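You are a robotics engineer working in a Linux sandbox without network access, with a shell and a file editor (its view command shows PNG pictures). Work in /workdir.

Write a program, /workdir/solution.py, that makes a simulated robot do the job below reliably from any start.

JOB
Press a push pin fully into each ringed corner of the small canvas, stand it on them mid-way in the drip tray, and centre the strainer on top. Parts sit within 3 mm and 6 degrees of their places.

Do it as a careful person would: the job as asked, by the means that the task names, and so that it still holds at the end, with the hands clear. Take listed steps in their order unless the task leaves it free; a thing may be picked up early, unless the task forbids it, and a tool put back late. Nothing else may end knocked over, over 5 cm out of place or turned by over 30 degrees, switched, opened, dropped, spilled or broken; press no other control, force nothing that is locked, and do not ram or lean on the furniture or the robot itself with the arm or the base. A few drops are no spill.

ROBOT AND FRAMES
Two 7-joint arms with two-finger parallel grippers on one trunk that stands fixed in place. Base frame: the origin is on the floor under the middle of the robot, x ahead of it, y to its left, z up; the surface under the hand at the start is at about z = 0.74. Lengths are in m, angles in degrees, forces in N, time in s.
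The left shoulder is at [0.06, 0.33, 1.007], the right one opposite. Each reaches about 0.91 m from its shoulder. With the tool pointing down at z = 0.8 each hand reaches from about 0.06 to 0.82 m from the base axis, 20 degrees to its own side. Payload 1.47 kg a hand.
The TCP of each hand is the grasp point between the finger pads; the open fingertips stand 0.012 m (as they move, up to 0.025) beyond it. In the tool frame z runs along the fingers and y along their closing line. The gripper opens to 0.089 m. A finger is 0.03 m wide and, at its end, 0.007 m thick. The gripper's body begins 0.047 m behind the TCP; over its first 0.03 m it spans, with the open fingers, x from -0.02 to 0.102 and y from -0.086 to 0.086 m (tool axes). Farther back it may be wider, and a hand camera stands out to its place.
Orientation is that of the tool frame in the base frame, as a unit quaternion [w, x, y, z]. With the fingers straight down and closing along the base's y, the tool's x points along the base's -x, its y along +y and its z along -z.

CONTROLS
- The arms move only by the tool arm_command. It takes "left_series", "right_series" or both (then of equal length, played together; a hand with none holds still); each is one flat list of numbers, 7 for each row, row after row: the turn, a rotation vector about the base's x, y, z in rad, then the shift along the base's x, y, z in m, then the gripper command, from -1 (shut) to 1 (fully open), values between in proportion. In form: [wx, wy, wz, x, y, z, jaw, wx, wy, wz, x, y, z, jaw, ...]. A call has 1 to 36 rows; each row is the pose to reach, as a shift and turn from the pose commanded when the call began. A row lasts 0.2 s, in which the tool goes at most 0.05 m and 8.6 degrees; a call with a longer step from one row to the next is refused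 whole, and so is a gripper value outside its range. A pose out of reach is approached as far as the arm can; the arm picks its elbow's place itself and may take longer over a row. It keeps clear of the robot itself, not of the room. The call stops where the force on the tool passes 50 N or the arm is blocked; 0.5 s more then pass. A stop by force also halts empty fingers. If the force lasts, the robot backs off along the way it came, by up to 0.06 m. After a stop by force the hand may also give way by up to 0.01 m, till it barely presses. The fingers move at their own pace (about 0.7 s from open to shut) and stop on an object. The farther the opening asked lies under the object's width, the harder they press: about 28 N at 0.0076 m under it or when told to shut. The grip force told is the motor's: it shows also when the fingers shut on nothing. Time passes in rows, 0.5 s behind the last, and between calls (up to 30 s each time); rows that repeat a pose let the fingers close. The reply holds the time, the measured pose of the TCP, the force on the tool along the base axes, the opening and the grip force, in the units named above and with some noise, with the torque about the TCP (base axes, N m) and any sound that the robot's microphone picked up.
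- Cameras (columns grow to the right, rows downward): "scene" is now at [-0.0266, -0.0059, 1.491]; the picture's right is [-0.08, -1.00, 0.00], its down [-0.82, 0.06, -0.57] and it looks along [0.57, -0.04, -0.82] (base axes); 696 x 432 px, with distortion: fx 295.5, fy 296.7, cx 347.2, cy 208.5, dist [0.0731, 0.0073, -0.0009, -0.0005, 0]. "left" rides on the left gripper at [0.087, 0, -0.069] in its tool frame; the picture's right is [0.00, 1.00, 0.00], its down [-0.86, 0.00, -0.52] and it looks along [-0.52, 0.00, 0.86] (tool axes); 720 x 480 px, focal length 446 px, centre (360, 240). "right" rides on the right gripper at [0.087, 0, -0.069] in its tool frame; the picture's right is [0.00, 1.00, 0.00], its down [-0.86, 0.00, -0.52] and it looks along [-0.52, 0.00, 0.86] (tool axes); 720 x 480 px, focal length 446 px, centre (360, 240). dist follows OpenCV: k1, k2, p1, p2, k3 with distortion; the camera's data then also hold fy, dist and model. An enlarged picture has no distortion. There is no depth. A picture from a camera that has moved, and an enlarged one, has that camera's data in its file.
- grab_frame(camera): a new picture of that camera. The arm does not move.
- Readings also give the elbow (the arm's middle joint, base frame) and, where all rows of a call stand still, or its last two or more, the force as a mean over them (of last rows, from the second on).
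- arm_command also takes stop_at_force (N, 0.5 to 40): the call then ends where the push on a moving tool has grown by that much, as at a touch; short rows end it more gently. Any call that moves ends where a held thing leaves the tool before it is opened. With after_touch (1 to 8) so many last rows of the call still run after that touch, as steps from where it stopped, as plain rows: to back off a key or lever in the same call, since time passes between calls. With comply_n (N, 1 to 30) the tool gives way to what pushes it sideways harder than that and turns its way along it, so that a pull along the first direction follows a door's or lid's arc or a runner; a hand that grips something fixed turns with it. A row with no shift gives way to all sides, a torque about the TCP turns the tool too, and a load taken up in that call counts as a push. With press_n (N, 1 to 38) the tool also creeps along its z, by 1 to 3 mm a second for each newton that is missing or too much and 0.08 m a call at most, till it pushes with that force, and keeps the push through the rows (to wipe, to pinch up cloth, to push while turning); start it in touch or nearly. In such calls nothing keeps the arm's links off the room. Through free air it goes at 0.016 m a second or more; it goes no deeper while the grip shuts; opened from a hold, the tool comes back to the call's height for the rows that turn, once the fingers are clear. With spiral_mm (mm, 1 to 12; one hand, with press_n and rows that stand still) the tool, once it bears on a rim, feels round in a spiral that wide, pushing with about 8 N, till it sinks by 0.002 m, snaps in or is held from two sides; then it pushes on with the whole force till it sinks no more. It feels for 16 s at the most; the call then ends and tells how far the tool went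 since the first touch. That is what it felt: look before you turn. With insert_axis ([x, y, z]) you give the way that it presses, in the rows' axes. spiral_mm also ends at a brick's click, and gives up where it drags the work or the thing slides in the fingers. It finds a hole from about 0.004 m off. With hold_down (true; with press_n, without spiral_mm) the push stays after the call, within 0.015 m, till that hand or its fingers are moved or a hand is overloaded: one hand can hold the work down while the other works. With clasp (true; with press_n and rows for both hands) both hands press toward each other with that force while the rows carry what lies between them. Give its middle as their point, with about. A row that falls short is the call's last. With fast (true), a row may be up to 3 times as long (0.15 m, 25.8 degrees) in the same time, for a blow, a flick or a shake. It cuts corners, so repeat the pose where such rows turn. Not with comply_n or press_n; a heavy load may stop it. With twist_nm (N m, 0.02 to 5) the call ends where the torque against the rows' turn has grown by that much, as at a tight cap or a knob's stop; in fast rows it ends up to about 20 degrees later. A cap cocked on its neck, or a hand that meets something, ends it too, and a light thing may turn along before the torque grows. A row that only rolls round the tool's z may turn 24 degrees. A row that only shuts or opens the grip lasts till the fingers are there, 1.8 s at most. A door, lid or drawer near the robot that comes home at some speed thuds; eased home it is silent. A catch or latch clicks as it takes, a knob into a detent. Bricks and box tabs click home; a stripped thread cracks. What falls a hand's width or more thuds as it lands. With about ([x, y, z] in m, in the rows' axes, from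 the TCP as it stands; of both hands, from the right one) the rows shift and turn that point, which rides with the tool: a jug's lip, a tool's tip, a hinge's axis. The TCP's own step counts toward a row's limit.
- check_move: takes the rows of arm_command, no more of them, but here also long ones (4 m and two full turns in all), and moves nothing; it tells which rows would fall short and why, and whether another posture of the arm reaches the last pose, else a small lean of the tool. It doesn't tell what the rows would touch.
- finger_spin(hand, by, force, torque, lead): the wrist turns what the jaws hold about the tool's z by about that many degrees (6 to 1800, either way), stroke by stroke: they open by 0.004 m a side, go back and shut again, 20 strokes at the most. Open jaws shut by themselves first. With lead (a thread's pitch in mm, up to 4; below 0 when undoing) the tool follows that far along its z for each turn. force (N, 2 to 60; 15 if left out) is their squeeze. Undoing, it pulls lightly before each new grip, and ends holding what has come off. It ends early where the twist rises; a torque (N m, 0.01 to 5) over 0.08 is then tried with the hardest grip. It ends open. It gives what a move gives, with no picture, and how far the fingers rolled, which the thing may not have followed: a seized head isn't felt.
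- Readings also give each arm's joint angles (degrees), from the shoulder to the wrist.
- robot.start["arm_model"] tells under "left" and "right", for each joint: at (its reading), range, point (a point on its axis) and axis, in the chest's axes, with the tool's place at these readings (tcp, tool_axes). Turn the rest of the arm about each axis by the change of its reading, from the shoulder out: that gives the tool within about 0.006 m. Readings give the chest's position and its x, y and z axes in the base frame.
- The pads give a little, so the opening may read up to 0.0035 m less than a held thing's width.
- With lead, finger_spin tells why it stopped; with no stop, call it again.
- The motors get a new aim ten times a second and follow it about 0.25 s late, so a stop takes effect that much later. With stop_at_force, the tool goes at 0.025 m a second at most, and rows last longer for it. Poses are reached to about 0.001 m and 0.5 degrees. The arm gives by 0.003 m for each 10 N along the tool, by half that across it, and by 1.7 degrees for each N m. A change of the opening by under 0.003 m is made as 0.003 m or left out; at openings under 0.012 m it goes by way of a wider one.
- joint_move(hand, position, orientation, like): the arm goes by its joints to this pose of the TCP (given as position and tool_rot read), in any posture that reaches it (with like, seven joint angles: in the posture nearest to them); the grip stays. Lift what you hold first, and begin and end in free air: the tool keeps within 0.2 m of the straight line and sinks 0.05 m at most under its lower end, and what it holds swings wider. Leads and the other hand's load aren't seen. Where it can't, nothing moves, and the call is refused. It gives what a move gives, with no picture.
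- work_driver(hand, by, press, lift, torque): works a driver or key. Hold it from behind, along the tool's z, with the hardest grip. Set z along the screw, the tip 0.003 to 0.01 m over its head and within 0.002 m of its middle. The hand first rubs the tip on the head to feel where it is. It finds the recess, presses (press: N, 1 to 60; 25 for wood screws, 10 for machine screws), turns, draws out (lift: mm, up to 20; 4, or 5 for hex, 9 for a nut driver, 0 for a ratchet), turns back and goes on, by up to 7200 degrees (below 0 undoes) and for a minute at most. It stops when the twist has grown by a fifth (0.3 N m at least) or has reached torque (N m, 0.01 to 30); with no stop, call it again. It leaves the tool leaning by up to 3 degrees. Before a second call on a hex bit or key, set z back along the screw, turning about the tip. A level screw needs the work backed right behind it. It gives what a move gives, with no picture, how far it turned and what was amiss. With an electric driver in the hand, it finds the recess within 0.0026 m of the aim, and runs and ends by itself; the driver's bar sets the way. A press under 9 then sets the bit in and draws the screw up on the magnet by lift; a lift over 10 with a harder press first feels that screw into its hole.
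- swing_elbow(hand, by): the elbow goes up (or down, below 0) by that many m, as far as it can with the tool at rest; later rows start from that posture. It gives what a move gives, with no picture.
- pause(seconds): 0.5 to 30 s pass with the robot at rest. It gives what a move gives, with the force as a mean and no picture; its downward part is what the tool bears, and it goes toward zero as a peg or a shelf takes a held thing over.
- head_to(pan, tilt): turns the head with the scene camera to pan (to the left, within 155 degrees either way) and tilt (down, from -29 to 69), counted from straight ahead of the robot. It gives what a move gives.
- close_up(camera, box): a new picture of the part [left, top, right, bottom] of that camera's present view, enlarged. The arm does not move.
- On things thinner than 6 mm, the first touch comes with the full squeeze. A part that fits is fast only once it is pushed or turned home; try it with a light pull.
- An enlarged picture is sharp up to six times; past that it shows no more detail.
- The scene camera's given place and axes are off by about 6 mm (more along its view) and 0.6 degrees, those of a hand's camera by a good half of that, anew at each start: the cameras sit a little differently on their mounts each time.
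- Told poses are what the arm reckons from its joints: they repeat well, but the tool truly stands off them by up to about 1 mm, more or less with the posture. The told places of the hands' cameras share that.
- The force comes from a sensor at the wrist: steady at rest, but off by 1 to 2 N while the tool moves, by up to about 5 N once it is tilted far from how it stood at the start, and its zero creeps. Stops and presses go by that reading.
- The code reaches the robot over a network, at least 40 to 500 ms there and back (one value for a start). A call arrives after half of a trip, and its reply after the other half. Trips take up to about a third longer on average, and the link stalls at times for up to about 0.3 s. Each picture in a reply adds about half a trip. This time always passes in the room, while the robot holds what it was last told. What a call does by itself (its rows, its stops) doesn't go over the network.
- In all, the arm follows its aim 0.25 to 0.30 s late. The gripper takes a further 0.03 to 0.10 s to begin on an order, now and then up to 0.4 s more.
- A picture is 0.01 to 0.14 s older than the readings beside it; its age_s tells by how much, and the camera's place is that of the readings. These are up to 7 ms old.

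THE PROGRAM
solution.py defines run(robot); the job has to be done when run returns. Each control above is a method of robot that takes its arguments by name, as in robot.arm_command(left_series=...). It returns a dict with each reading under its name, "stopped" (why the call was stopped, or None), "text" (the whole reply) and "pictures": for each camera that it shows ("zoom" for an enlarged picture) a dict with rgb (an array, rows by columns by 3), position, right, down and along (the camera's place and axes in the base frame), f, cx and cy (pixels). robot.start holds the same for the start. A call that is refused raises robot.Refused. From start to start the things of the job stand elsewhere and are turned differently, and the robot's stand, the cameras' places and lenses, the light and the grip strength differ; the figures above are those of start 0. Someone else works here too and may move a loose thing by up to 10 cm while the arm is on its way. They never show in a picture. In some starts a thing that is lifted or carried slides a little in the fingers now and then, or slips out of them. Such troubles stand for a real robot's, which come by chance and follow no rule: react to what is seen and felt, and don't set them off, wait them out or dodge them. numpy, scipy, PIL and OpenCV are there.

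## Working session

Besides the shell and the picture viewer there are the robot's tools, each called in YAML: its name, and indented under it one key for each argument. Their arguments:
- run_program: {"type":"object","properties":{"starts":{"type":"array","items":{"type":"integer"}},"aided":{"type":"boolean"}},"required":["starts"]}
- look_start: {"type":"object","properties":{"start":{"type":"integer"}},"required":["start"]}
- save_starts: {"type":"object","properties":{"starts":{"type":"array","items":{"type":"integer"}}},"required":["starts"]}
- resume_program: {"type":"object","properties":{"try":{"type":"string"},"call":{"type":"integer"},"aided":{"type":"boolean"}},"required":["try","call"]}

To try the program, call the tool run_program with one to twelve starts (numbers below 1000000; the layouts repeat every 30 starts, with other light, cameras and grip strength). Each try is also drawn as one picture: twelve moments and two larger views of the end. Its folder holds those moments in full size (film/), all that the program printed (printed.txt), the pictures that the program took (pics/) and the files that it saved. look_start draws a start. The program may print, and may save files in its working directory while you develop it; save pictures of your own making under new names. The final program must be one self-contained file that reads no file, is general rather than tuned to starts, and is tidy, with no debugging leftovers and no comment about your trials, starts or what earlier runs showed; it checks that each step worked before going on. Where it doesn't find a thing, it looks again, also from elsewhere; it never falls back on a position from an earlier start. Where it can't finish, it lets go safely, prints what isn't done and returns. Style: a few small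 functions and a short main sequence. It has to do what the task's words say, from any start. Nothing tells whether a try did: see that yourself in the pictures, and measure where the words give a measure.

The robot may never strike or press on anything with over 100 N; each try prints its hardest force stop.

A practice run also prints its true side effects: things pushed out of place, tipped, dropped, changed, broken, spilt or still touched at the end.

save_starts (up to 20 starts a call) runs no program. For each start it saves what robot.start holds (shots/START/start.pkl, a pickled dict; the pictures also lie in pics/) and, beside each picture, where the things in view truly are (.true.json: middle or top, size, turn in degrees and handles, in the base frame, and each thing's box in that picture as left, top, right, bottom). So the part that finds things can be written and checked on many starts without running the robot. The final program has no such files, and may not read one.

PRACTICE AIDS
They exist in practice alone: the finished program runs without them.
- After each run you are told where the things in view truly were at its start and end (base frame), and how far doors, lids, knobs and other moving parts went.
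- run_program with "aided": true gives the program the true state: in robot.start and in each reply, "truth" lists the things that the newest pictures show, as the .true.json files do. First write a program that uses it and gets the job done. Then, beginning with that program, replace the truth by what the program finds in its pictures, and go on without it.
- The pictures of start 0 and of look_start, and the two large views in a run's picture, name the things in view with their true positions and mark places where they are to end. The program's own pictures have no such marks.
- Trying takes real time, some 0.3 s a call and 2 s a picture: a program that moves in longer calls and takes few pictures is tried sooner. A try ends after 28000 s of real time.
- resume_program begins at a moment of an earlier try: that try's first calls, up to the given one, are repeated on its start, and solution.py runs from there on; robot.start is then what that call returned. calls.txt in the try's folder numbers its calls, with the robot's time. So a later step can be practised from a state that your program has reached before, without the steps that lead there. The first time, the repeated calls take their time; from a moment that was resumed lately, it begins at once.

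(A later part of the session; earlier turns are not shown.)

```bash
cd /workdir && for s in 3 4 20 27; do echo == $s; grep -v "peek" runs/040_start$s/log.txt | awk '/checkpoint pins/{f=1} f' | grep "DROP\|TROUBLE\|survey\|front\|scoop\|plan\|STOP" | cut -c1-200 | head -11; done
```

```text
== 3
[508 906s r770] survey Spot([381.6  -0.2],-0.5,z755.6,t0.2) None None Spot([607.5 101.4],0.3) Spot([641.5 -58.6],0.0) Spot([391.5 145.6],0.5) Spot([544.  273.8],-4.9) 4
[509 914s r775] plan left 270 (1, 0) [0.4595 0.0767 0.88  ] [ 0.   -0.71  0.71]
[530 952s r804] DROP 0.3 [0.4829 0.0133 0.9441]
[530 952s r804] TROUBLE dev drop
[543 970s r825] survey None Spot([510.8 158.3],18.8,z780.9,t0.6) None Spot([607.7 101.3],0.3) Spot([641.9 -58.8],0.0) Spot([350.3 146.2],179.8) Spot([546. 274.],-4.9) 4
[546 983s r830] front Spot([510.4 157.3],18.8,z778.4,t0.9) [([0.51, 0.158, 0.771], 179, -72.0)]
[547 987s r835] scoop left Spot([510.4 157.3],288.8,z778.4,t0.9) 47 1
[554 1006s r844] TROUBLE the left hand doesn't hold the canvas
[567 1029s r869] survey None Spot([496.4 183.5],16.1,z780.3,t1.1) None Spot([607.8 101.2],0.3) Spot([641.4 -58.9],0.0) Spot([350.  143.3],4.3) Spot([818.  250.2],-4.2) 4
[570 1044s r875] front Spot([496.1 183.4],16.1,z778.1,t1.1) [([0.495, 0.184, 0.771], 179, -74.0)]
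[571 1048s r878] TROUBLE the fingers can't get under the canvas
== 4
[351 528s r452] survey Spot([419.7  12.5],51.3,z755.2,t0.2) None None Spot([678.1 -36.1],45.1) Spot([ 535.8 -129.9],0.0) Spot([554.5 150.5],135.2) Spot([734.3 170.3],-49.3) 4
[352 536s r456] plan left 180 (1, 0) [0.522  0.0596 0.88  ] [ 0.   -0.71  0.71]
[372 569s r481] DROP 0.0 [ 0.522  -0.003   0.9313]
[372 569s r481] TROUBLE dev drop
[385 587s r518] survey Spot([529.6  -8.8],5.9,z767.2,t6.5) None None Spot([678.3 -36.6],44.8) Spot([ 535.7 -129.6],0.0) Spot([553.  149.2],135.4) Spot([733.7 171.8],-49.3) 4
[386 596s r524] plan left 270 (1, 0) [0.5223 0.06   0.88  ] [ 0.   -0.71  0.71]
[410 635s r558] DROP 0.6 [ 0.5699 -0.0086  0.9727]
[410 635s r558] TROUBLE dev drop
[423 654s r603] survey None Spot([582.7 115.8],24.5,z779.7,t1.3) None Spot([677.5 -36. ],45.2) Spot([ 536.  -129.3],0.0) Spot([331.9 -18.1],135.1) Spot([734.3 170.3],-49.3) 4
[426 667s r610] front Spot([582.6 115.8],24.4,z778.5,t1.2) [([0.583, 0.115, 0.771], 179, -156.0)]
[427 670s r615] TROUBLE the fingers can't get under the canvas
== 20
[348 461s r436] survey Spot([433.4 -25.5],45.6,z753.8,t0.3) None None Spot([ 677.2 -107.9],44.5) Spot([ 552.5 -210.7],0.0) Spot([553.8  80.4],135.2) Spot([783.9  65.6],-50.2) 4
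[349 469s r441] plan left 180 (1, 0) [ 0.5179 -0.0239  0.88  ] [ 0.   -0.71  0.71]
[370 500s r470] DROP 0.4 [ 0.5352 -0.0967  0.9664]
[370 500s r470] TROUBLE dev drop
[391 542s r619] TROUBLE the canvas is not to be seen
[411 606s r742] TROUBLE the canvas is not to be seen
[431 668s r824] TROUBLE the canvas is not to be seen
[451 729s r901] TROUBLE the canvas is not to be seen
[471 794s r971] TROUBLE the canvas is not to be seen
[491 864s r1037] TROUBLE the canvas is not to be seen
[511 925s r1095] TROUBLE the canvas is not to be seen
== 27
[330 463s r428] survey Spot([473.  -16.1],41.4,z754.9,t0.3) None None Spot([ 677.2 -107.5],45.3) Spot([ 575.2 -260.9],0.0) Spot([555.1  80.7],135.3) Spot([770.9  96.9],-46.6) 4
[331 472s r433] plan left 270 (1, 0) [ 0.5273 -0.0771  0.88  ] [ 0.   -0.71  0.71]
[352 505s r466] DROP 0.3 [ 0.5284 -0.1387  1.0671]
[352 505s r466] TROUBLE dev drop
[365 521s r513] survey None Spot([506.   22.2],13.4,z787.2,t6.4) None Spot([ 678.  -106.9],45.2) Spot([ 575. -261.],0.0) Spot([479.2 117.8],13.5) Spot([773.6  95.5],-46.5) 4
[368 537s r520] front Spot([506.9  21.7],13.4,z786.9,t6.7) [([0.507, 0.022, 0.779], 174, -167.0)]
[369 540s r528] scoop right Spot([506.9  21.7],193.4,z786.9,t6.7) 37 1
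[376 558s r538] TROUBLE the right hand doesn't hold the canvas
[388 574s r574] survey None Spot([543.3  45.2],21.0,z779.4,t2.4) None Spot([ 677.8 -107.9],45.3) Spot([ 575.1 -261.2],0.0) Spot([331.1 -86.4],135.6) Spot([771.2  97.2],-46.6) 4
[391 588s r582] front Spot([541.1  44.6],21.0,z777.2,t0.4) [([0.541, 0.044, 0.769], 180, -159.0)]
[392 591s r594] scoop right Spot([541.1  44.6],201.0,z777.2,t0.4) 37 1
```

```bash
cd /workdir && wc -l src/*.py && ls dev runs | tail -80
```

```text
  123 src/10_head.py
  222 src/20_robot.py
  240 src/30_vision.py
  164 src/35_pinvision.py
   85 src/37_held.py
  123 src/40_room.py
  244 src/45_worker.py
   68 src/50_grasp.py
  300 src/60_pins.py
  277 src/70_canvas.py
  115 src/75_centre.py
   88 src/80_strainer.py
   38 src/90_main.py
 2087 total
010_start0
010_start11
010_start17
010_start19
010_start2
010_start23
011_start9
012_start9
013_start9
014_start9
015_start9
016_start9
017_start9
018_start9
019_start9
020_start9
021_start0
021_start1
021_start10
021_start11
021_start12
021_start2
021_start3
021_start4
021_start5
021_start6
021_start7
021_start8
022_start7
023_start10
023_start12
023_start13
023_start14
023_start15
023_start16
023_start18
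023_start2
023_start20
023_start22
023_start6
023_start8
024_start8
025_start18
026_start18
027_start22
028_start17
028_start19
028_start21
028_start23
028_start24
028_start25
028_start26
028_start27
028_start28
028_start29
028_start8
028_start9
029_start2
030_start2
031_start2
032_start9
033_start27
034_start9
035_start22
036_start22
037_start22
038_start22
039_start22
040_start14
040_start19
040_start20
040_start23
040_start24
040_start26
040_start27
040_start29
040_start3
040_start4
040_start7
040_start9
```

```bash
cd /workdir && cat src/10_head.py src/20_robot.py src/30_vision.py
```

```text
"""Press four push pins into a canvas, stand it in the drip tray and put the strainer on top."""
from contextlib import contextmanager, suppress
from dataclasses import dataclass, field, replace
from functools import cached_property, partial
from itertools import product

import cv2
import numpy as np
from scipy import ndimage
from scipy.optimize import least_squares
from scipy.spatial.transform import Rotation

HANDS = ("left", "right")
SIDE = {"left": 1.0, "right": -1.0}
SHOULDER = {hand: np.array([0.06, 0.33 * SIDE[hand], 1.007]) for hand in HANDS}
CAMERA_IN_TOOL = np.array([0.087, 0.0, -0.069])
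CAMERA_TILT = 31.2
FULL_OPENING = 0.089
FINGER_HALF, FINGER_THICK, TIP = 0.0155, 0.007, 0.025
PLAY, APPROACH, HOVER, PRESS_STEP = 0.004, 0.06, 0.03, 0.0015
MAX_LEAN = 33
MAX_STRETCH = 0.643
# The table may stand against a wall on the left, with little room for the arm.
WALL_Y, MAX_ELBOW_Y, ARM_BULK = 0.5, 0.352, 0.125
UP = np.array([0.0, 0.0, 1.0])

TABLE = 0.74
CANVAS_HALF, CANVAS_THICK, FABRIC, OPENING_HALF, RING_OFFSET = 0.075, 0.017, 0.002, 0.0485, 0.062
TRAY_HALF, TRAY_HEIGHT, TRAY_FLOOR, TRAY_WALL = 0.105, 0.014, 0.004, 0.006
CORK_HALF, CORK_HEIGHT = (0.075, 0.022), 0.020
STRAINER_RADIUS, STRAINER_BOWL, STRAINER_RIM, STRAINER_HEIGHT, KNOB = 0.029, 0.0245, 0.0203, 0.034, 0.012
LEAFLET_HALF, LEAFLET_DEPTH, LEAFLET_HEIGHT = 0.21, 0.19, 0.265
PIN_LENGTH, PIN_RADIUS, NEEDLE = 0.020, 0.0075, 0.009
FRONT = TABLE + TRAY_FLOOR + PIN_LENGTH + CANVAS_THICK
# Collar, waist and head of a pin: from, to (along the needle, from its root) and radius.
PIN_PARTS = ((-0.003, 0.0, 0.0075), (-0.017, -0.003, 0.0052), (-0.020, -0.017, 0.007))
WORK_MIDDLE, WORK_HALF = np.array([0.57, 0.0, TABLE]), 0.36
# Rounds of looking over the table: how the cameras are turned, and where each looks.
SURVEYS = ((0, {"right": [(0.42, -0.06), (0.68, -0.16)], "left": [(0.68, 0.08), (0.45, 0.16)]}),
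           (40, {"right": [(0.55, -0.25), (0.75, -0.05)], "left": [(0.55, 0.05)]}))
CORNERS = np.array([[1, 1, 0], [-1, 1, 0], [-1, -1, 0], [1, -1, 0]])


class Trouble(Exception):
    """A step did not work out."""


# ---------------------------------------------------------------- geometry

def unit(v):
    return np.asarray(v, float) / np.linalg.norm(v, axis=-1, keepdims=True)


def turn(axis, degrees):
    return Rotation.from_rotvec(unit(axis) * np.radians(degrees)).as_matrix()


def level(degrees):
    """The horizontal unit vector with this heading."""
    radians = np.radians(degrees)
    return np.stack([np.cos(radians), np.sin(radians), 0 * radians], -1)


def heading(v):
    return np.degrees(np.arctan2(v[1], v[0]))


def angle(a, b):
    return np.degrees(np.arccos(np.clip(unit(a) @ unit(b), -1, 1)))


def wrap(degrees, period=360):
    return (degrees + period / 2) % period - period / 2


def at_height(p, z):
    return np.array([p[0], p[1], z])


def swing(a, b):
    """The shortest rotation that takes direction a to direction b."""
    axis = np.cross(a, b)
    return turn(axis, angle(a, b)) if np.linalg.norm(axis) > 1e-9 else np.eye(3)


def frame(z, x):
    """Axes with this z and with x as near to the given one as can be."""
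    z = unit(z)
    y = unit(np.cross(z, x))
    return np.column_stack([np.cross(y, z), y, z])


def square_to(z):
    """Any axes with this z."""
    return frame(z, level(0) if abs(z[2]) > 0.95 else UP)


def grid(*ranges, step):
    """Points that fill a box, at most `step` apart."""
    ticks = [np.linspace(a, b, int(np.ceil(abs(b - a) / step - 1e-6)) + 1) for a, b in ranges]
    return np.stack(np.meshgrid(*ticks), -1).reshape(-1, len(ranges))


def pointing(camera_heading, lean=0.0):
    """Tool axes: fingers down, leaning by `lean` toward the side where the camera stands out."""
    out = level(camera_heading)
    return frame(np.sin(np.radians(lean)) * out - np.cos(np.radians(lean)) * UP, out + 1e-3 * lean * UP)


def other(hand):
    return HANDS[1 - HANDS.index(hand)]


def bearing(hand, p):
    return heading(p - SHOULDER[hand])


def stretch(hand, p, axes):
    """How far the wrist is from the shoulder at this pose; the arm is straight at 0.649 m."""
    back = SHOULDER[hand] - (p - 0.247 * axes[:, 2])
    along = back @ axes[:, 2]
    return np.hypot(along, np.linalg.norm(back - along * axes[:, 2]) - 0.076)


# ---------------------------------------------------------------- the robot

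class View:
    """A picture with its camera's place and axes (right, down, along)."""

    def __init__(self, picture, correction=np.zeros(6)):
        self.picture = picture
        self.rgb = picture["rgb"].astype(np.float32)
        axes = Rotation.from_matrix(np.column_stack([picture[k] for k in ("right", "down", "along")]))
        self.place = picture["position"] + axes.apply(correction[:3])
        self.axes = (axes * Rotation.from_rotvec(correction[3:])).as_matrix()
        self.focal = picture["f"]
        self.centre = np.array([picture["cx"], picture["cy"]]) - 0.5

    def pixel(self, points):
        local = (points - self.place) @ self.axes
        return self.centre + self.focal * local[..., :2] / np.maximum(local[..., 2:], 1e-3)

    def ray(self, pixels):
        flat = (np.asarray(pixels, float) - self.centre) / self.focal
        return flat @ self.axes[:, :2].T + self.axes[:, 2]

    def on_level(self, pixels, z):
        ray = self.ray(pixels)
        return self.place + ray * (z - self.place[2]) / ray[..., 2:]

    def past_fingers(self):
        """The picture with NaN where the open fingers may hide the scene."""
        if self.focal > 600:
            return self.rgb
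        rows, columns = np.indices(self.rgb.shape[:2])
        across = np.abs(columns - self.centre[0]) / self.focal
        hidden = ((rows - self.centre[1]) / self.focal > 0.12) & (across > 0.3)
        dark = cv2.dilate((self.rgb.max(2) < 62).astype(np.uint8), np.ones((7, 7))) > 0
        return np.where((hidden & dark)[..., None], np.float32(np.nan), self.rgb)

    def sample(self, image, points):
        """The image's values where these points are seen; NaN outside of the picture."""
        u, v = np.moveaxis(self.pixel(points).astype(np.float32), -1, 0)
        return cv2.remap(image, u, v, cv2.INTER_LINEAR, borderValue=(np.nan,) * 3)


class Arm:
    """Kinematics of one arm, from the model that the robot gives."""

    def __init__(self, hand, start):
        model = start["arm_model"][hand]
        self.hand = hand
        self.zero = np.array(model["at"])
        self.limits = np.array(model["range"]).T + [[6], [-6]]
        self.points = np.array(model["point"] + [model["tcp"]]) + start["chest position"]
        self.joint_axes = unit(model["axis"])
        self.tool = Rotation.from_matrix(np.array(model["tool_axes"]).T).as_matrix()

    def chain(self, joints):
        """The joints' places with the TCP last, the joints' axes, and the tool's axes."""
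        turns = Rotation.from_rotvec(self.joint_axes * np.radians(joints - self.zero)[:, None]).as_matrix()
        points, axes, total = [self.points[0]], [], np.eye(3)
        for k in range(7):
            axes.append(total @ self.joint_axes[k])
            total = total @ turns[k]
            points.append(points[-1] + total @ (self.points[k + 1] - self.points[k]))
        return np.array(points), np.array(axes), total @ self.tool

    def pose(self, joints):
        points, _, tool = self.chain(joints)
        return points[-1], tool

    def solve(self, p, tool):
        """Joint angles for this pose with the wrist bent and the elbow as upright as the wall allows, or None."""
        if stretch(self.hand, p, tool) > MAX_STRETCH:
            return None
        toward = bearing(self.hand, p - 0.247 * tool[:, 2])
        twist = wrap(heading(swing(tool[:, 2], -UP) @ tool[:, 0]) - toward)
        joints, tuck = np.array([-SIDE[self.hand] * toward, 10, 0, 100, 0, 70, SIDE[self.hand] * twist]), 0.0
        for step in range(50):
            points, axes, now = self.chain(joints)
            error = np.r_[p - points[-1], 0.3 * Rotation.from_matrix(tool @ now.T).as_rotvec()]
            if step > 5 and np.abs(error).max() < 3e-4:
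                if points[3, 1] < MAX_ELBOW_Y + 0.003:
                    return joints if abs(joints[2]) < 45 and joints[3] < 168 and joints[5] > 15 else None
                tuck = 1.0
            wanted = np.radians(np.clip(joints, *self.limits) - joints)
            firmness = np.where(np.abs(joints - self.limits).min(0) < 0.01, 3.0, 0.004)
            wanted[2], firmness[2] = -np.radians(joints[2]), 0.008 * (1 - tuck)
            effects = np.vstack([np.cross(axes, points[-1] - points[:7]).T, 0.3 * axes.T, np.diag(firmness),
                                 tuck * np.cross(axes, points[3] - points[:7])[:, 1] * (np.arange(7) < 3)])
            change = np.linalg.lstsq(effects, np.r_[error, firmness * wanted, tuck * (MAX_ELBOW_Y - points[3, 1])],
                                     rcond=None)[0]
            joints = np.clip(joints + np.degrees(change) / max(1, np.abs(change).max() / 0.4), *self.limits)
        return None


class Body:
    """Absolute motions, grips and pictures on top of the robot's controls."""

    def __init__(self, robot):
        self.robot = robot
        self.told = dict(robot.start)
        self.arms = {hand: Arm(hand, robot.start) for hand in HANDS}
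        self.opening = {hand: FULL_OPENING for hand in HANDS}
        self.correction = {hand: np.zeros(6) for hand in HANDS}

    def call(self, control, **arguments):
        reply = getattr(self.robot, control)(**arguments)
        self.told.update(reply)
        return reply

    def pose(self, hand):
        w, x, y, z = self.told[hand + "_tool_rot"]
        return np.array(self.told[hand + "_position"]), Rotation.from_quat([x, y, z, w]).as_matrix()

    def width(self, hand):
        return self.told[hand + "_gripper_width"]

    def joints(self, hand):
        return np.array(self.told[hand + "_joint angles"])

    def force(self, hand):
        return np.array(self.told[hand + "_contact_force"])

    def play(self, paths, **options):
        """Follows {hand: [(place, axes, opening), ...]}; returns why it stopped, if it did."""
        length = max(map(len, paths.values()))
        for first in range(0, length, 36):
            series = {}
            for hand, path in paths.items():
                p0, axes0 = self.pose(hand)
                rows = []
                for p, axes, opening in (path + path[-1:] * length)[first:min(first + 36, length)]:
                    rows += [*Rotation.from_matrix(axes @ axes0.T).as_rotvec(), *(p - p0),
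                             2 * opening / FULL_OPENING - 1]
                    self.opening[hand] = opening
                series[hand + "_series"] = [float(value) for value in rows]
            stopped = self.call("arm_command", **series, **options)["stopped"]
            if stopped:
                return stopped
        return None

    def line(self, hand, p, axes=None, speed=0.15):
        """The straight path to this pose."""
        p0, axes0 = self.pose(hand)
        spin = Rotation.from_matrix((axes0 if axes is None else axes) @ axes0.T).as_rotvec()
        steps = int(max(np.linalg.norm(p - p0) / (0.2 * speed), np.degrees(np.linalg.norm(spin)) / 7)) + 1
        return [(p0 + s * (p - p0), Rotation.from_rotvec(s * spin).as_matrix() @ axes0, self.opening[hand])
                for s in np.arange(1, steps + 1) / steps]

    def go(self, hand, p, axes=None, speed=0.15):
        """A short straight move, checked for arrival."""
        axes = self.pose(hand)[1] if axes is None else axes
        for _ in range(3):
            stopped = self.play({hand: self.line(hand, p, axes, speed)})
            if self.is_at(hand, p, axes):
                return
            if stopped:
                break
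        raise Trouble(f"the {hand} hand did not get to its place ({stopped or 'out of reach'})")

    def settle(self, hand, p, axes):
        """Takes out what is left of the error after a move."""
        for _ in range(3):
            if np.linalg.norm(self.pose(hand)[0] - p) > 0.0006:
                self.play({hand: [(p, axes, self.opening[hand])]})

    def by_joints(self, hand, joints):
        """A move through free air to this posture, in legs that turn no joint very far."""
        arm, legs = self.arms[hand], int(np.abs(joints - self.joints(hand)).max() / 130) + 1
        for posture in np.linspace(self.joints(hand), joints, legs + 1)[1:]:
            p, axes = arm.pose(posture)
            x, y, z, w = Rotation.from_matrix(axes).as_quat()
            try:
                stopped = self.call("joint_move", hand=hand, position=p.tolist(), orientation=[w, x, y, z],
                                    like=posture.tolist())["stopped"]
            except self.robot.Refused:
                steps = np.linspace(self.joints(hand), posture, int(np.abs(posture - self.joints(hand)).sum() / 2.5) + 3)
                stopped = self.play({hand: [(*arm.pose(step), self.opening[hand]) for step in steps[1:]]})
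            if stopped:
                raise Trouble(f"the {hand} arm was held up on its way ({stopped})")

    def is_at(self, hand, p, axes):
        now, now_axes = self.pose(hand)
        return (np.linalg.norm(now - p) < 0.002
                and Rotation.from_matrix(axes @ now_axes.T).magnitude() < np.radians(1.2))

    def shift(self, hand, by, speed=0.1):
        self.go(hand, self.pose(hand)[0] + by, speed=speed)

    def feel(self, hand, p, force=4.0, speed=0.025):
        """Moves straight toward a place until the push has grown by this force; tells how far short it is."""
        stopped = self.play({hand: self.line(hand, p, speed=speed)}, stop_at_force=force)
        return np.linalg.norm(self.pose(hand)[0] - p) if stopped else 0.0

    def grip(self, hand, opening):
        self.play({hand: [(*self.pose(hand), opening)] * 2})
        return self.width(hand)

    def look(self, hand, at=None, zoom=6.0):
        """A picture from this hand's camera; with `at`, enlarged around that point."""
        if at is None:
            picture = self.call("grab_frame", camera=hand)["pictures"][hand]
        else:
            p, axes = self.pose(hand)
            tilt = np.radians(CAMERA_TILT)
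            along = axes @ [-np.sin(tilt), 0, np.cos(tilt)]
            wide = View(dict(rgb=np.zeros(0), position=p + axes @ CAMERA_IN_TOOL, along=along,
                             right=axes[:, 1], down=np.cross(along, axes[:, 1]),
                             **{k: self.robot.start["pictures"][hand][k] for k in ("f", "cx", "cy")}),
                        self.correction[hand])
            size = np.array(self.robot.start["pictures"][hand]["rgb"].shape[1::-1])
            half = size / 2 / zoom
            middle = np.clip(wide.pixel(at), half, size - half)
            box = [int(round(value)) for value in (*(middle - half), *(middle + half))]
            picture = self.call("close_up", camera=hand, box=box)["pictures"]["zoom"]
        return View(picture, self.correction[hand])


def camera_pose(target, distance, camera_heading, lean=CAMERA_TILT):
    """The tool's pose at which its camera looks at the target from this distance."""
    axes = pointing(camera_heading, lean)
    along = pointing(camera_heading, lean - CAMERA_TILT)[:, 2]
    return target - distance * along - axes @ CAMERA_IN_TOOL, axes

# ---------------------------------------------------------------- flat things

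@dataclass
class Spot:
    """Where a thing stands: the middle of its top, its turn about the vertical and the way its top faces."""
    place: np.ndarray
    yaw: float = 0.0
    normal: np.ndarray = field(default_factory=UP.copy)

    @cached_property
    def axes(self):
        return swing(UP, self.normal) @ turn(UP, self.yaw)

    def turned(self, degrees):
        return replace(self, yaw=self.yaw + degrees)

    def world(self, points):
        return self.place + np.asarray(points) @ self.axes.T

    def local(self, points):
        return (points - self.place) @ self.axes


def ratio(rgb, a, b):
    return np.log((rgb[..., a] + 12) / (rgb[..., b] + 12))


def warmth(rgb):
    """High on wood and cork; low on fabric, metal and the tray."""
    return ratio(rgb, 0, 2)


def coldness(rgb):
    return -warmth(rgb)


def redness(rgb):
    return ratio(rgb, 0, 1)


def lightness(rgb):
    return np.log(rgb[..., 0] + 12)


def whiteness(rgb):
    return np.log(rgb[..., 2] + 12)


def greenness(rgb):
    """Above zero on the pins, but not on lime or teal paint."""
    return np.minimum(ratio(rgb, 1, 0) - 0.3, ratio(rgb, 1, 2) - 0.17)


def canvas_pattern(u, v):
    far, near = np.maximum(abs(u), abs(v)), np.minimum(abs(u), abs(v))
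    white = (far < OPENING_HALF) | ((far > 0.063) & (far < CANVAS_HALF) & (near < 0.05))
    return np.where(far < CANVAS_HALF + 0.008, white, np.nan)


def box_pattern(half_u, half_v, border, depth=1.0):
    def pattern(u, v):
        outside = np.maximum(abs(u) - half_u, abs(v) - half_v)
        return np.where((outside < border) & (outside > -depth), outside < 0, np.nan)
    return pattern


def disc_pattern(u, v):
    return np.where(np.hypot(u, v) < STRAINER_RADIUS + 0.014, np.hypot(u, v) < STRAINER_RADIUS, np.nan)


def bowl_pattern(u, v):
    radius = np.hypot(u, v)
    return np.where((radius < STRAINER_RADIUS) & (radius > 0.007), (radius > STRAINER_BOWL) | (radius < 0.017), np.nan)


def leaflet_pattern(u, v):
    return np.where((abs(u) < LEAFLET_HALF + 0.01) & (abs(v) < 0.022), (v > 0) & (abs(u) < LEAFLET_HALF), np.nan)


def top_view(views, middle, half, cell=0.002):
    """The level of `middle` as seen from above, out of the steepest views; NaN where unseen."""
    steps = np.arange(-half, half + cell / 2, cell)
    points = middle + np.stack(np.meshgrid(steps, steps, [0.0]), -1)[:, :, 0]
    picture = np.full(points.shape, np.nan, np.float32)
    best = np.zeros(points.shape[:2])
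    for view in views:
        colours = view.sample(view.past_fingers(), points)
        steep = unit(view.place - points)[..., 2] * np.isfinite(colours[..., 0])
        picture[steep > best] = colours[steep > best]
        best = np.maximum(best, steep)
    return picture, points


def search(views, feature, pattern, size, middle, half, yaws):
    """The spot within `half` of `middle` where the pattern fits best, and how well (up to 1)."""
    cell, cells = 0.002, int(size / 0.002)
    picture, points = top_view(views, middle, half + cells * cell, cell)
    seen = np.isfinite(picture[..., 0]).astype(np.float32)
    values = np.nan_to_num(feature(picture) - np.nanmedian(feature(picture)))
    steps = np.arange(-cells, cells + 1) * cell
    grid = np.stack(np.meshgrid(steps, steps, [0.0]), -1)[:, :, 0]
    best = None, 0.0
    for yaw in yaws:
        wanted = pattern(*np.moveaxis(grid @ turn(UP, yaw), -1, 0)[:2])
        used, wanted = np.isfinite(wanted), np.nan_to_num(wanted)
        count, total, squares, inside, overlap = (
            cv2.matchTemplate(image, kernel.astype(np.float32), cv2.TM_CCORR) for image, kernel in
            ((seen, used), (values, used), (values ** 2, used), (seen, wanted), (values, wanted)))
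        count = np.maximum(count, 1)
        spread = (squares - total ** 2 / count + count * 0.02 ** 2) * (inside - inside ** 2 / count)
        score = (overlap - total * inside / count) / np.sqrt(np.maximum(spread, 1e-3))
        score *= np.minimum(1, count / (0.8 * used.sum())) ** 2
        row, column = np.unravel_index(score.argmax(), score.shape)
        if score[row, column] > best[1]:
            best = Spot(points[row + cells, column + cells], yaw), float(score[row, column])
    return best


def box_edges(half_u, half_v, corner=0.006, facing=1):
    """Points along a rectangle's sides, short of the corners, and their normals."""
    points, normals = [], []
    for k, (out, along) in enumerate([(half_u, half_v), (half_v, half_u)] * 2):
        for s in np.linspace(corner - along, along - corner, 24):
            points.append(out * level(90 * k) + s * level(90 * k + 90))
            normals.append(facing * level(90 * k))
    return np.array(points), np.array(normals)


def circle_edges(radius, facing=1):
    normals = level(np.arange(0, 360, 6.0))
    return radius * normals, facing * normals


def edge_offsets(view, image, points, normals, span):
    """How far along each normal the image falls most steeply, and whether that is a clear edge."""
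    steps = np.linspace(-span, span, 81)
    profiles = view.sample(image, points[:, None] + steps[:, None] * normals[:, None])
    slopes = np.nan_to_num(-ndimage.gaussian_filter1d(profiles, 0.0003 / (span / 40), order=1))
    peak = slopes.max(1, keepdims=True)
    weights = np.maximum(slopes - 0.7 * peak, 0) + 1e-12
    return weights @ steps / weights.sum(1), peak[:, 0] > max(0.25 * np.percentile(peak, 75), 0.75 * span)


def snap(view, feature, spot, edges, reach=0.005, tilting=False):
    """Moves an outline onto edges where the feature falls along the normals: on its level, or tilting it too.

    Returns the spot and the share of the outline that lies on such an edge.
    """
    local, local_normals = edges
    blur = max(0.6, 0.0003 * view.focal / np.linalg.norm(spot.place - view.place))
    image = cv2.GaussianBlur(feature(view.past_fingers()), None, blur)
    # The freedoms are three shifts, three turns and the size.
    freedom = np.array([0.05, 0.05, 0.05, 0.3, 0.3, 0.2, 0] if tilting else [0.05, 0.05, 0, 0, 0, 0.2, 0.05])
    for span in (2 * reach, reach, 0.002) if tilting else (reach, 0.002):
        points, normals = spot.world(local), local_normals @ spot.axes.T
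        offsets, found = edge_offsets(view, image, points, normals, span)
        if found.sum() < 8:
            return spot, 0.0
        arms, rays = points - spot.place, points - view.place
        across = normals - np.outer((normals * rays).sum(1) / (rays @ spot.normal), spot.normal)
        design = np.column_stack([across, np.cross(arms, across), (arms * normals).sum(1)])[found] * freedom
        fit = least_squares(lambda x: np.r_[(design @ x - offsets[found]) * 1e3, x], np.zeros(7),
                            loss="soft_l1", f_scale=0.2)
        shift, spin, growth = np.split(fit.x * freedom, [3, 6])
        spot = Spot(spot.place + shift, spot.yaw + np.degrees(spin[2]), unit(spot.normal + np.cross(spin, spot.normal)))
        local = local * (1 + np.clip(growth, -0.04, 0.04))
    return spot, np.sum(np.abs(fit.fun[:-7]) < 0.6) / len(local)


@dataclass
class Shape:
    """How a flat thing is recognised."""
    name: str
    height: float
    feature: object
    pattern: object
    size: float
    yaws: object
    edges: tuple
    least_score: float = 0.6
    least_share: float = 0.45
    tilting: bool = False

    def snap(self, view, spot):
        return snap(view, self.feature, spot, self.edges, tilting=self.tilting)

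    def find(self, views, near=WORK_MIDDLE, half=WORK_HALF):
        for some in [views] + [[view] for view in views if self.tilting and len(views) > 1]:
            spot, score = search(some, self.feature, self.pattern, self.size,
                                 at_height(near, TABLE + self.height), half, self.yaws)
            if score > self.least_score:
                spot, share = max((self.snap(view, spot) for view in views), key=lambda fit: fit[1])
                if share >= self.least_share and -0.009 < spot.place[2] - TABLE - self.height < 0.03:
                    return spot
        return None


CANVAS = Shape("canvas", CANVAS_THICK, coldness, canvas_pattern, 0.12, range(0, 90, 3),
               box_edges(0.063, 0.063, 0.018, -1), 0.4)
CANVAS_FRONT = Shape("standing canvas", FRONT - TABLE, whiteness, box_pattern(CANVAS_HALF, CANVAS_HALF, 0.012, 0.04), 0.125,
                     range(0, 90, 3), box_edges(CANVAS_HALF, CANVAS_HALF))
ANY_BACK, ANY_FRONT = (replace(shape, least_score=0.35, least_share=0.6, tilting=True) for shape in (CANVAS, CANVAS_FRONT))
CANVAS_TOP = Shape("canvas's edge", 2 * CANVAS_HALF, whiteness, box_pattern(CANVAS_HALF, CANVAS_THICK / 2, 0.01), 0.088,
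                   range(0, 180, 3), box_edges(CANVAS_HALF, CANVAS_THICK / 2, 0.003), 0.6, 0.6, tilting=True)
TRAY = Shape("drip tray", TRAY_HEIGHT - 0.001, coldness, box_pattern(TRAY_HALF, TRAY_HALF, 0.016, 0.025), 0.17,
             range(0, 90, 3), box_edges(TRAY_HALF, TRAY_HALF, 0.018))
CORK = Shape("cork block", CORK_HEIGHT, redness, box_pattern(*CORK_HALF, 0.012), 0.096, range(0, 180, 3),
             box_edges(*CORK_HALF), 0.5, 0.0)
STRAINER = Shape("strainer", STRAINER_RIM, coldness, disc_pattern, 0.042, [0], circle_edges(STRAINER_RADIUS))
STRAINER_ON_TOP = Shape("strainer", FRONT - TABLE + STRAINER_RIM, lightness, bowl_pattern, 0.032, [0],
                        circle_edges(STRAINER_BOWL, -1), 0.45)
LEAFLET = Shape("leaflet", 0.0, coldness, leaflet_pattern, 0.222, range(-70, 26, 2),
                (np.outer(np.linspace(-0.19, 0.19, 60), level(0)), np.tile(level(-90), (60, 1))), 0.6, 0.3)


def ring_places(canvas):
    return canvas.world(RING_OFFSET * CORNERS)


def find_ring(view, near, reach=0.003):
    """The middle of the ring at about this place, or None."""
    outer, inner = circle_edges(0.006, -1), circle_edges(0.0045)
    spot, share = snap(view, lightness, Spot(near), outer, reach)
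    if share > 0.6:
        again, share = snap(view, lightness, spot, inner, 0.0012)
        if share > 0.6:
            return (spot.place + again.place) / 2
    return None


def camera_correction(sightings, canvas):
    """The camera's offset on its mount, from [(picture, ring number, pixel)], and the misfit in px."""
    def misfit(x):
        rings = ring_places(Spot(canvas.place + x[6:9], canvas.yaw + np.degrees(x[9])))
        views = {id(picture): View(dict(picture, rgb=np.zeros(0)), x[:6]) for picture, _, _ in sightings}
        errors = [views[id(picture)].pixel(rings[k]) - pixel for picture, k, pixel in sightings]
        return np.r_[np.ravel(errors), x[:3] / 0.01, x[3:6] / 0.012, x[8] / 0.001]
    fit = least_squares(misfit, np.zeros(10), x_scale=0.001)
    return fit.x[:6], np.sqrt(np.mean(fit.fun[:-7] ** 2))
```

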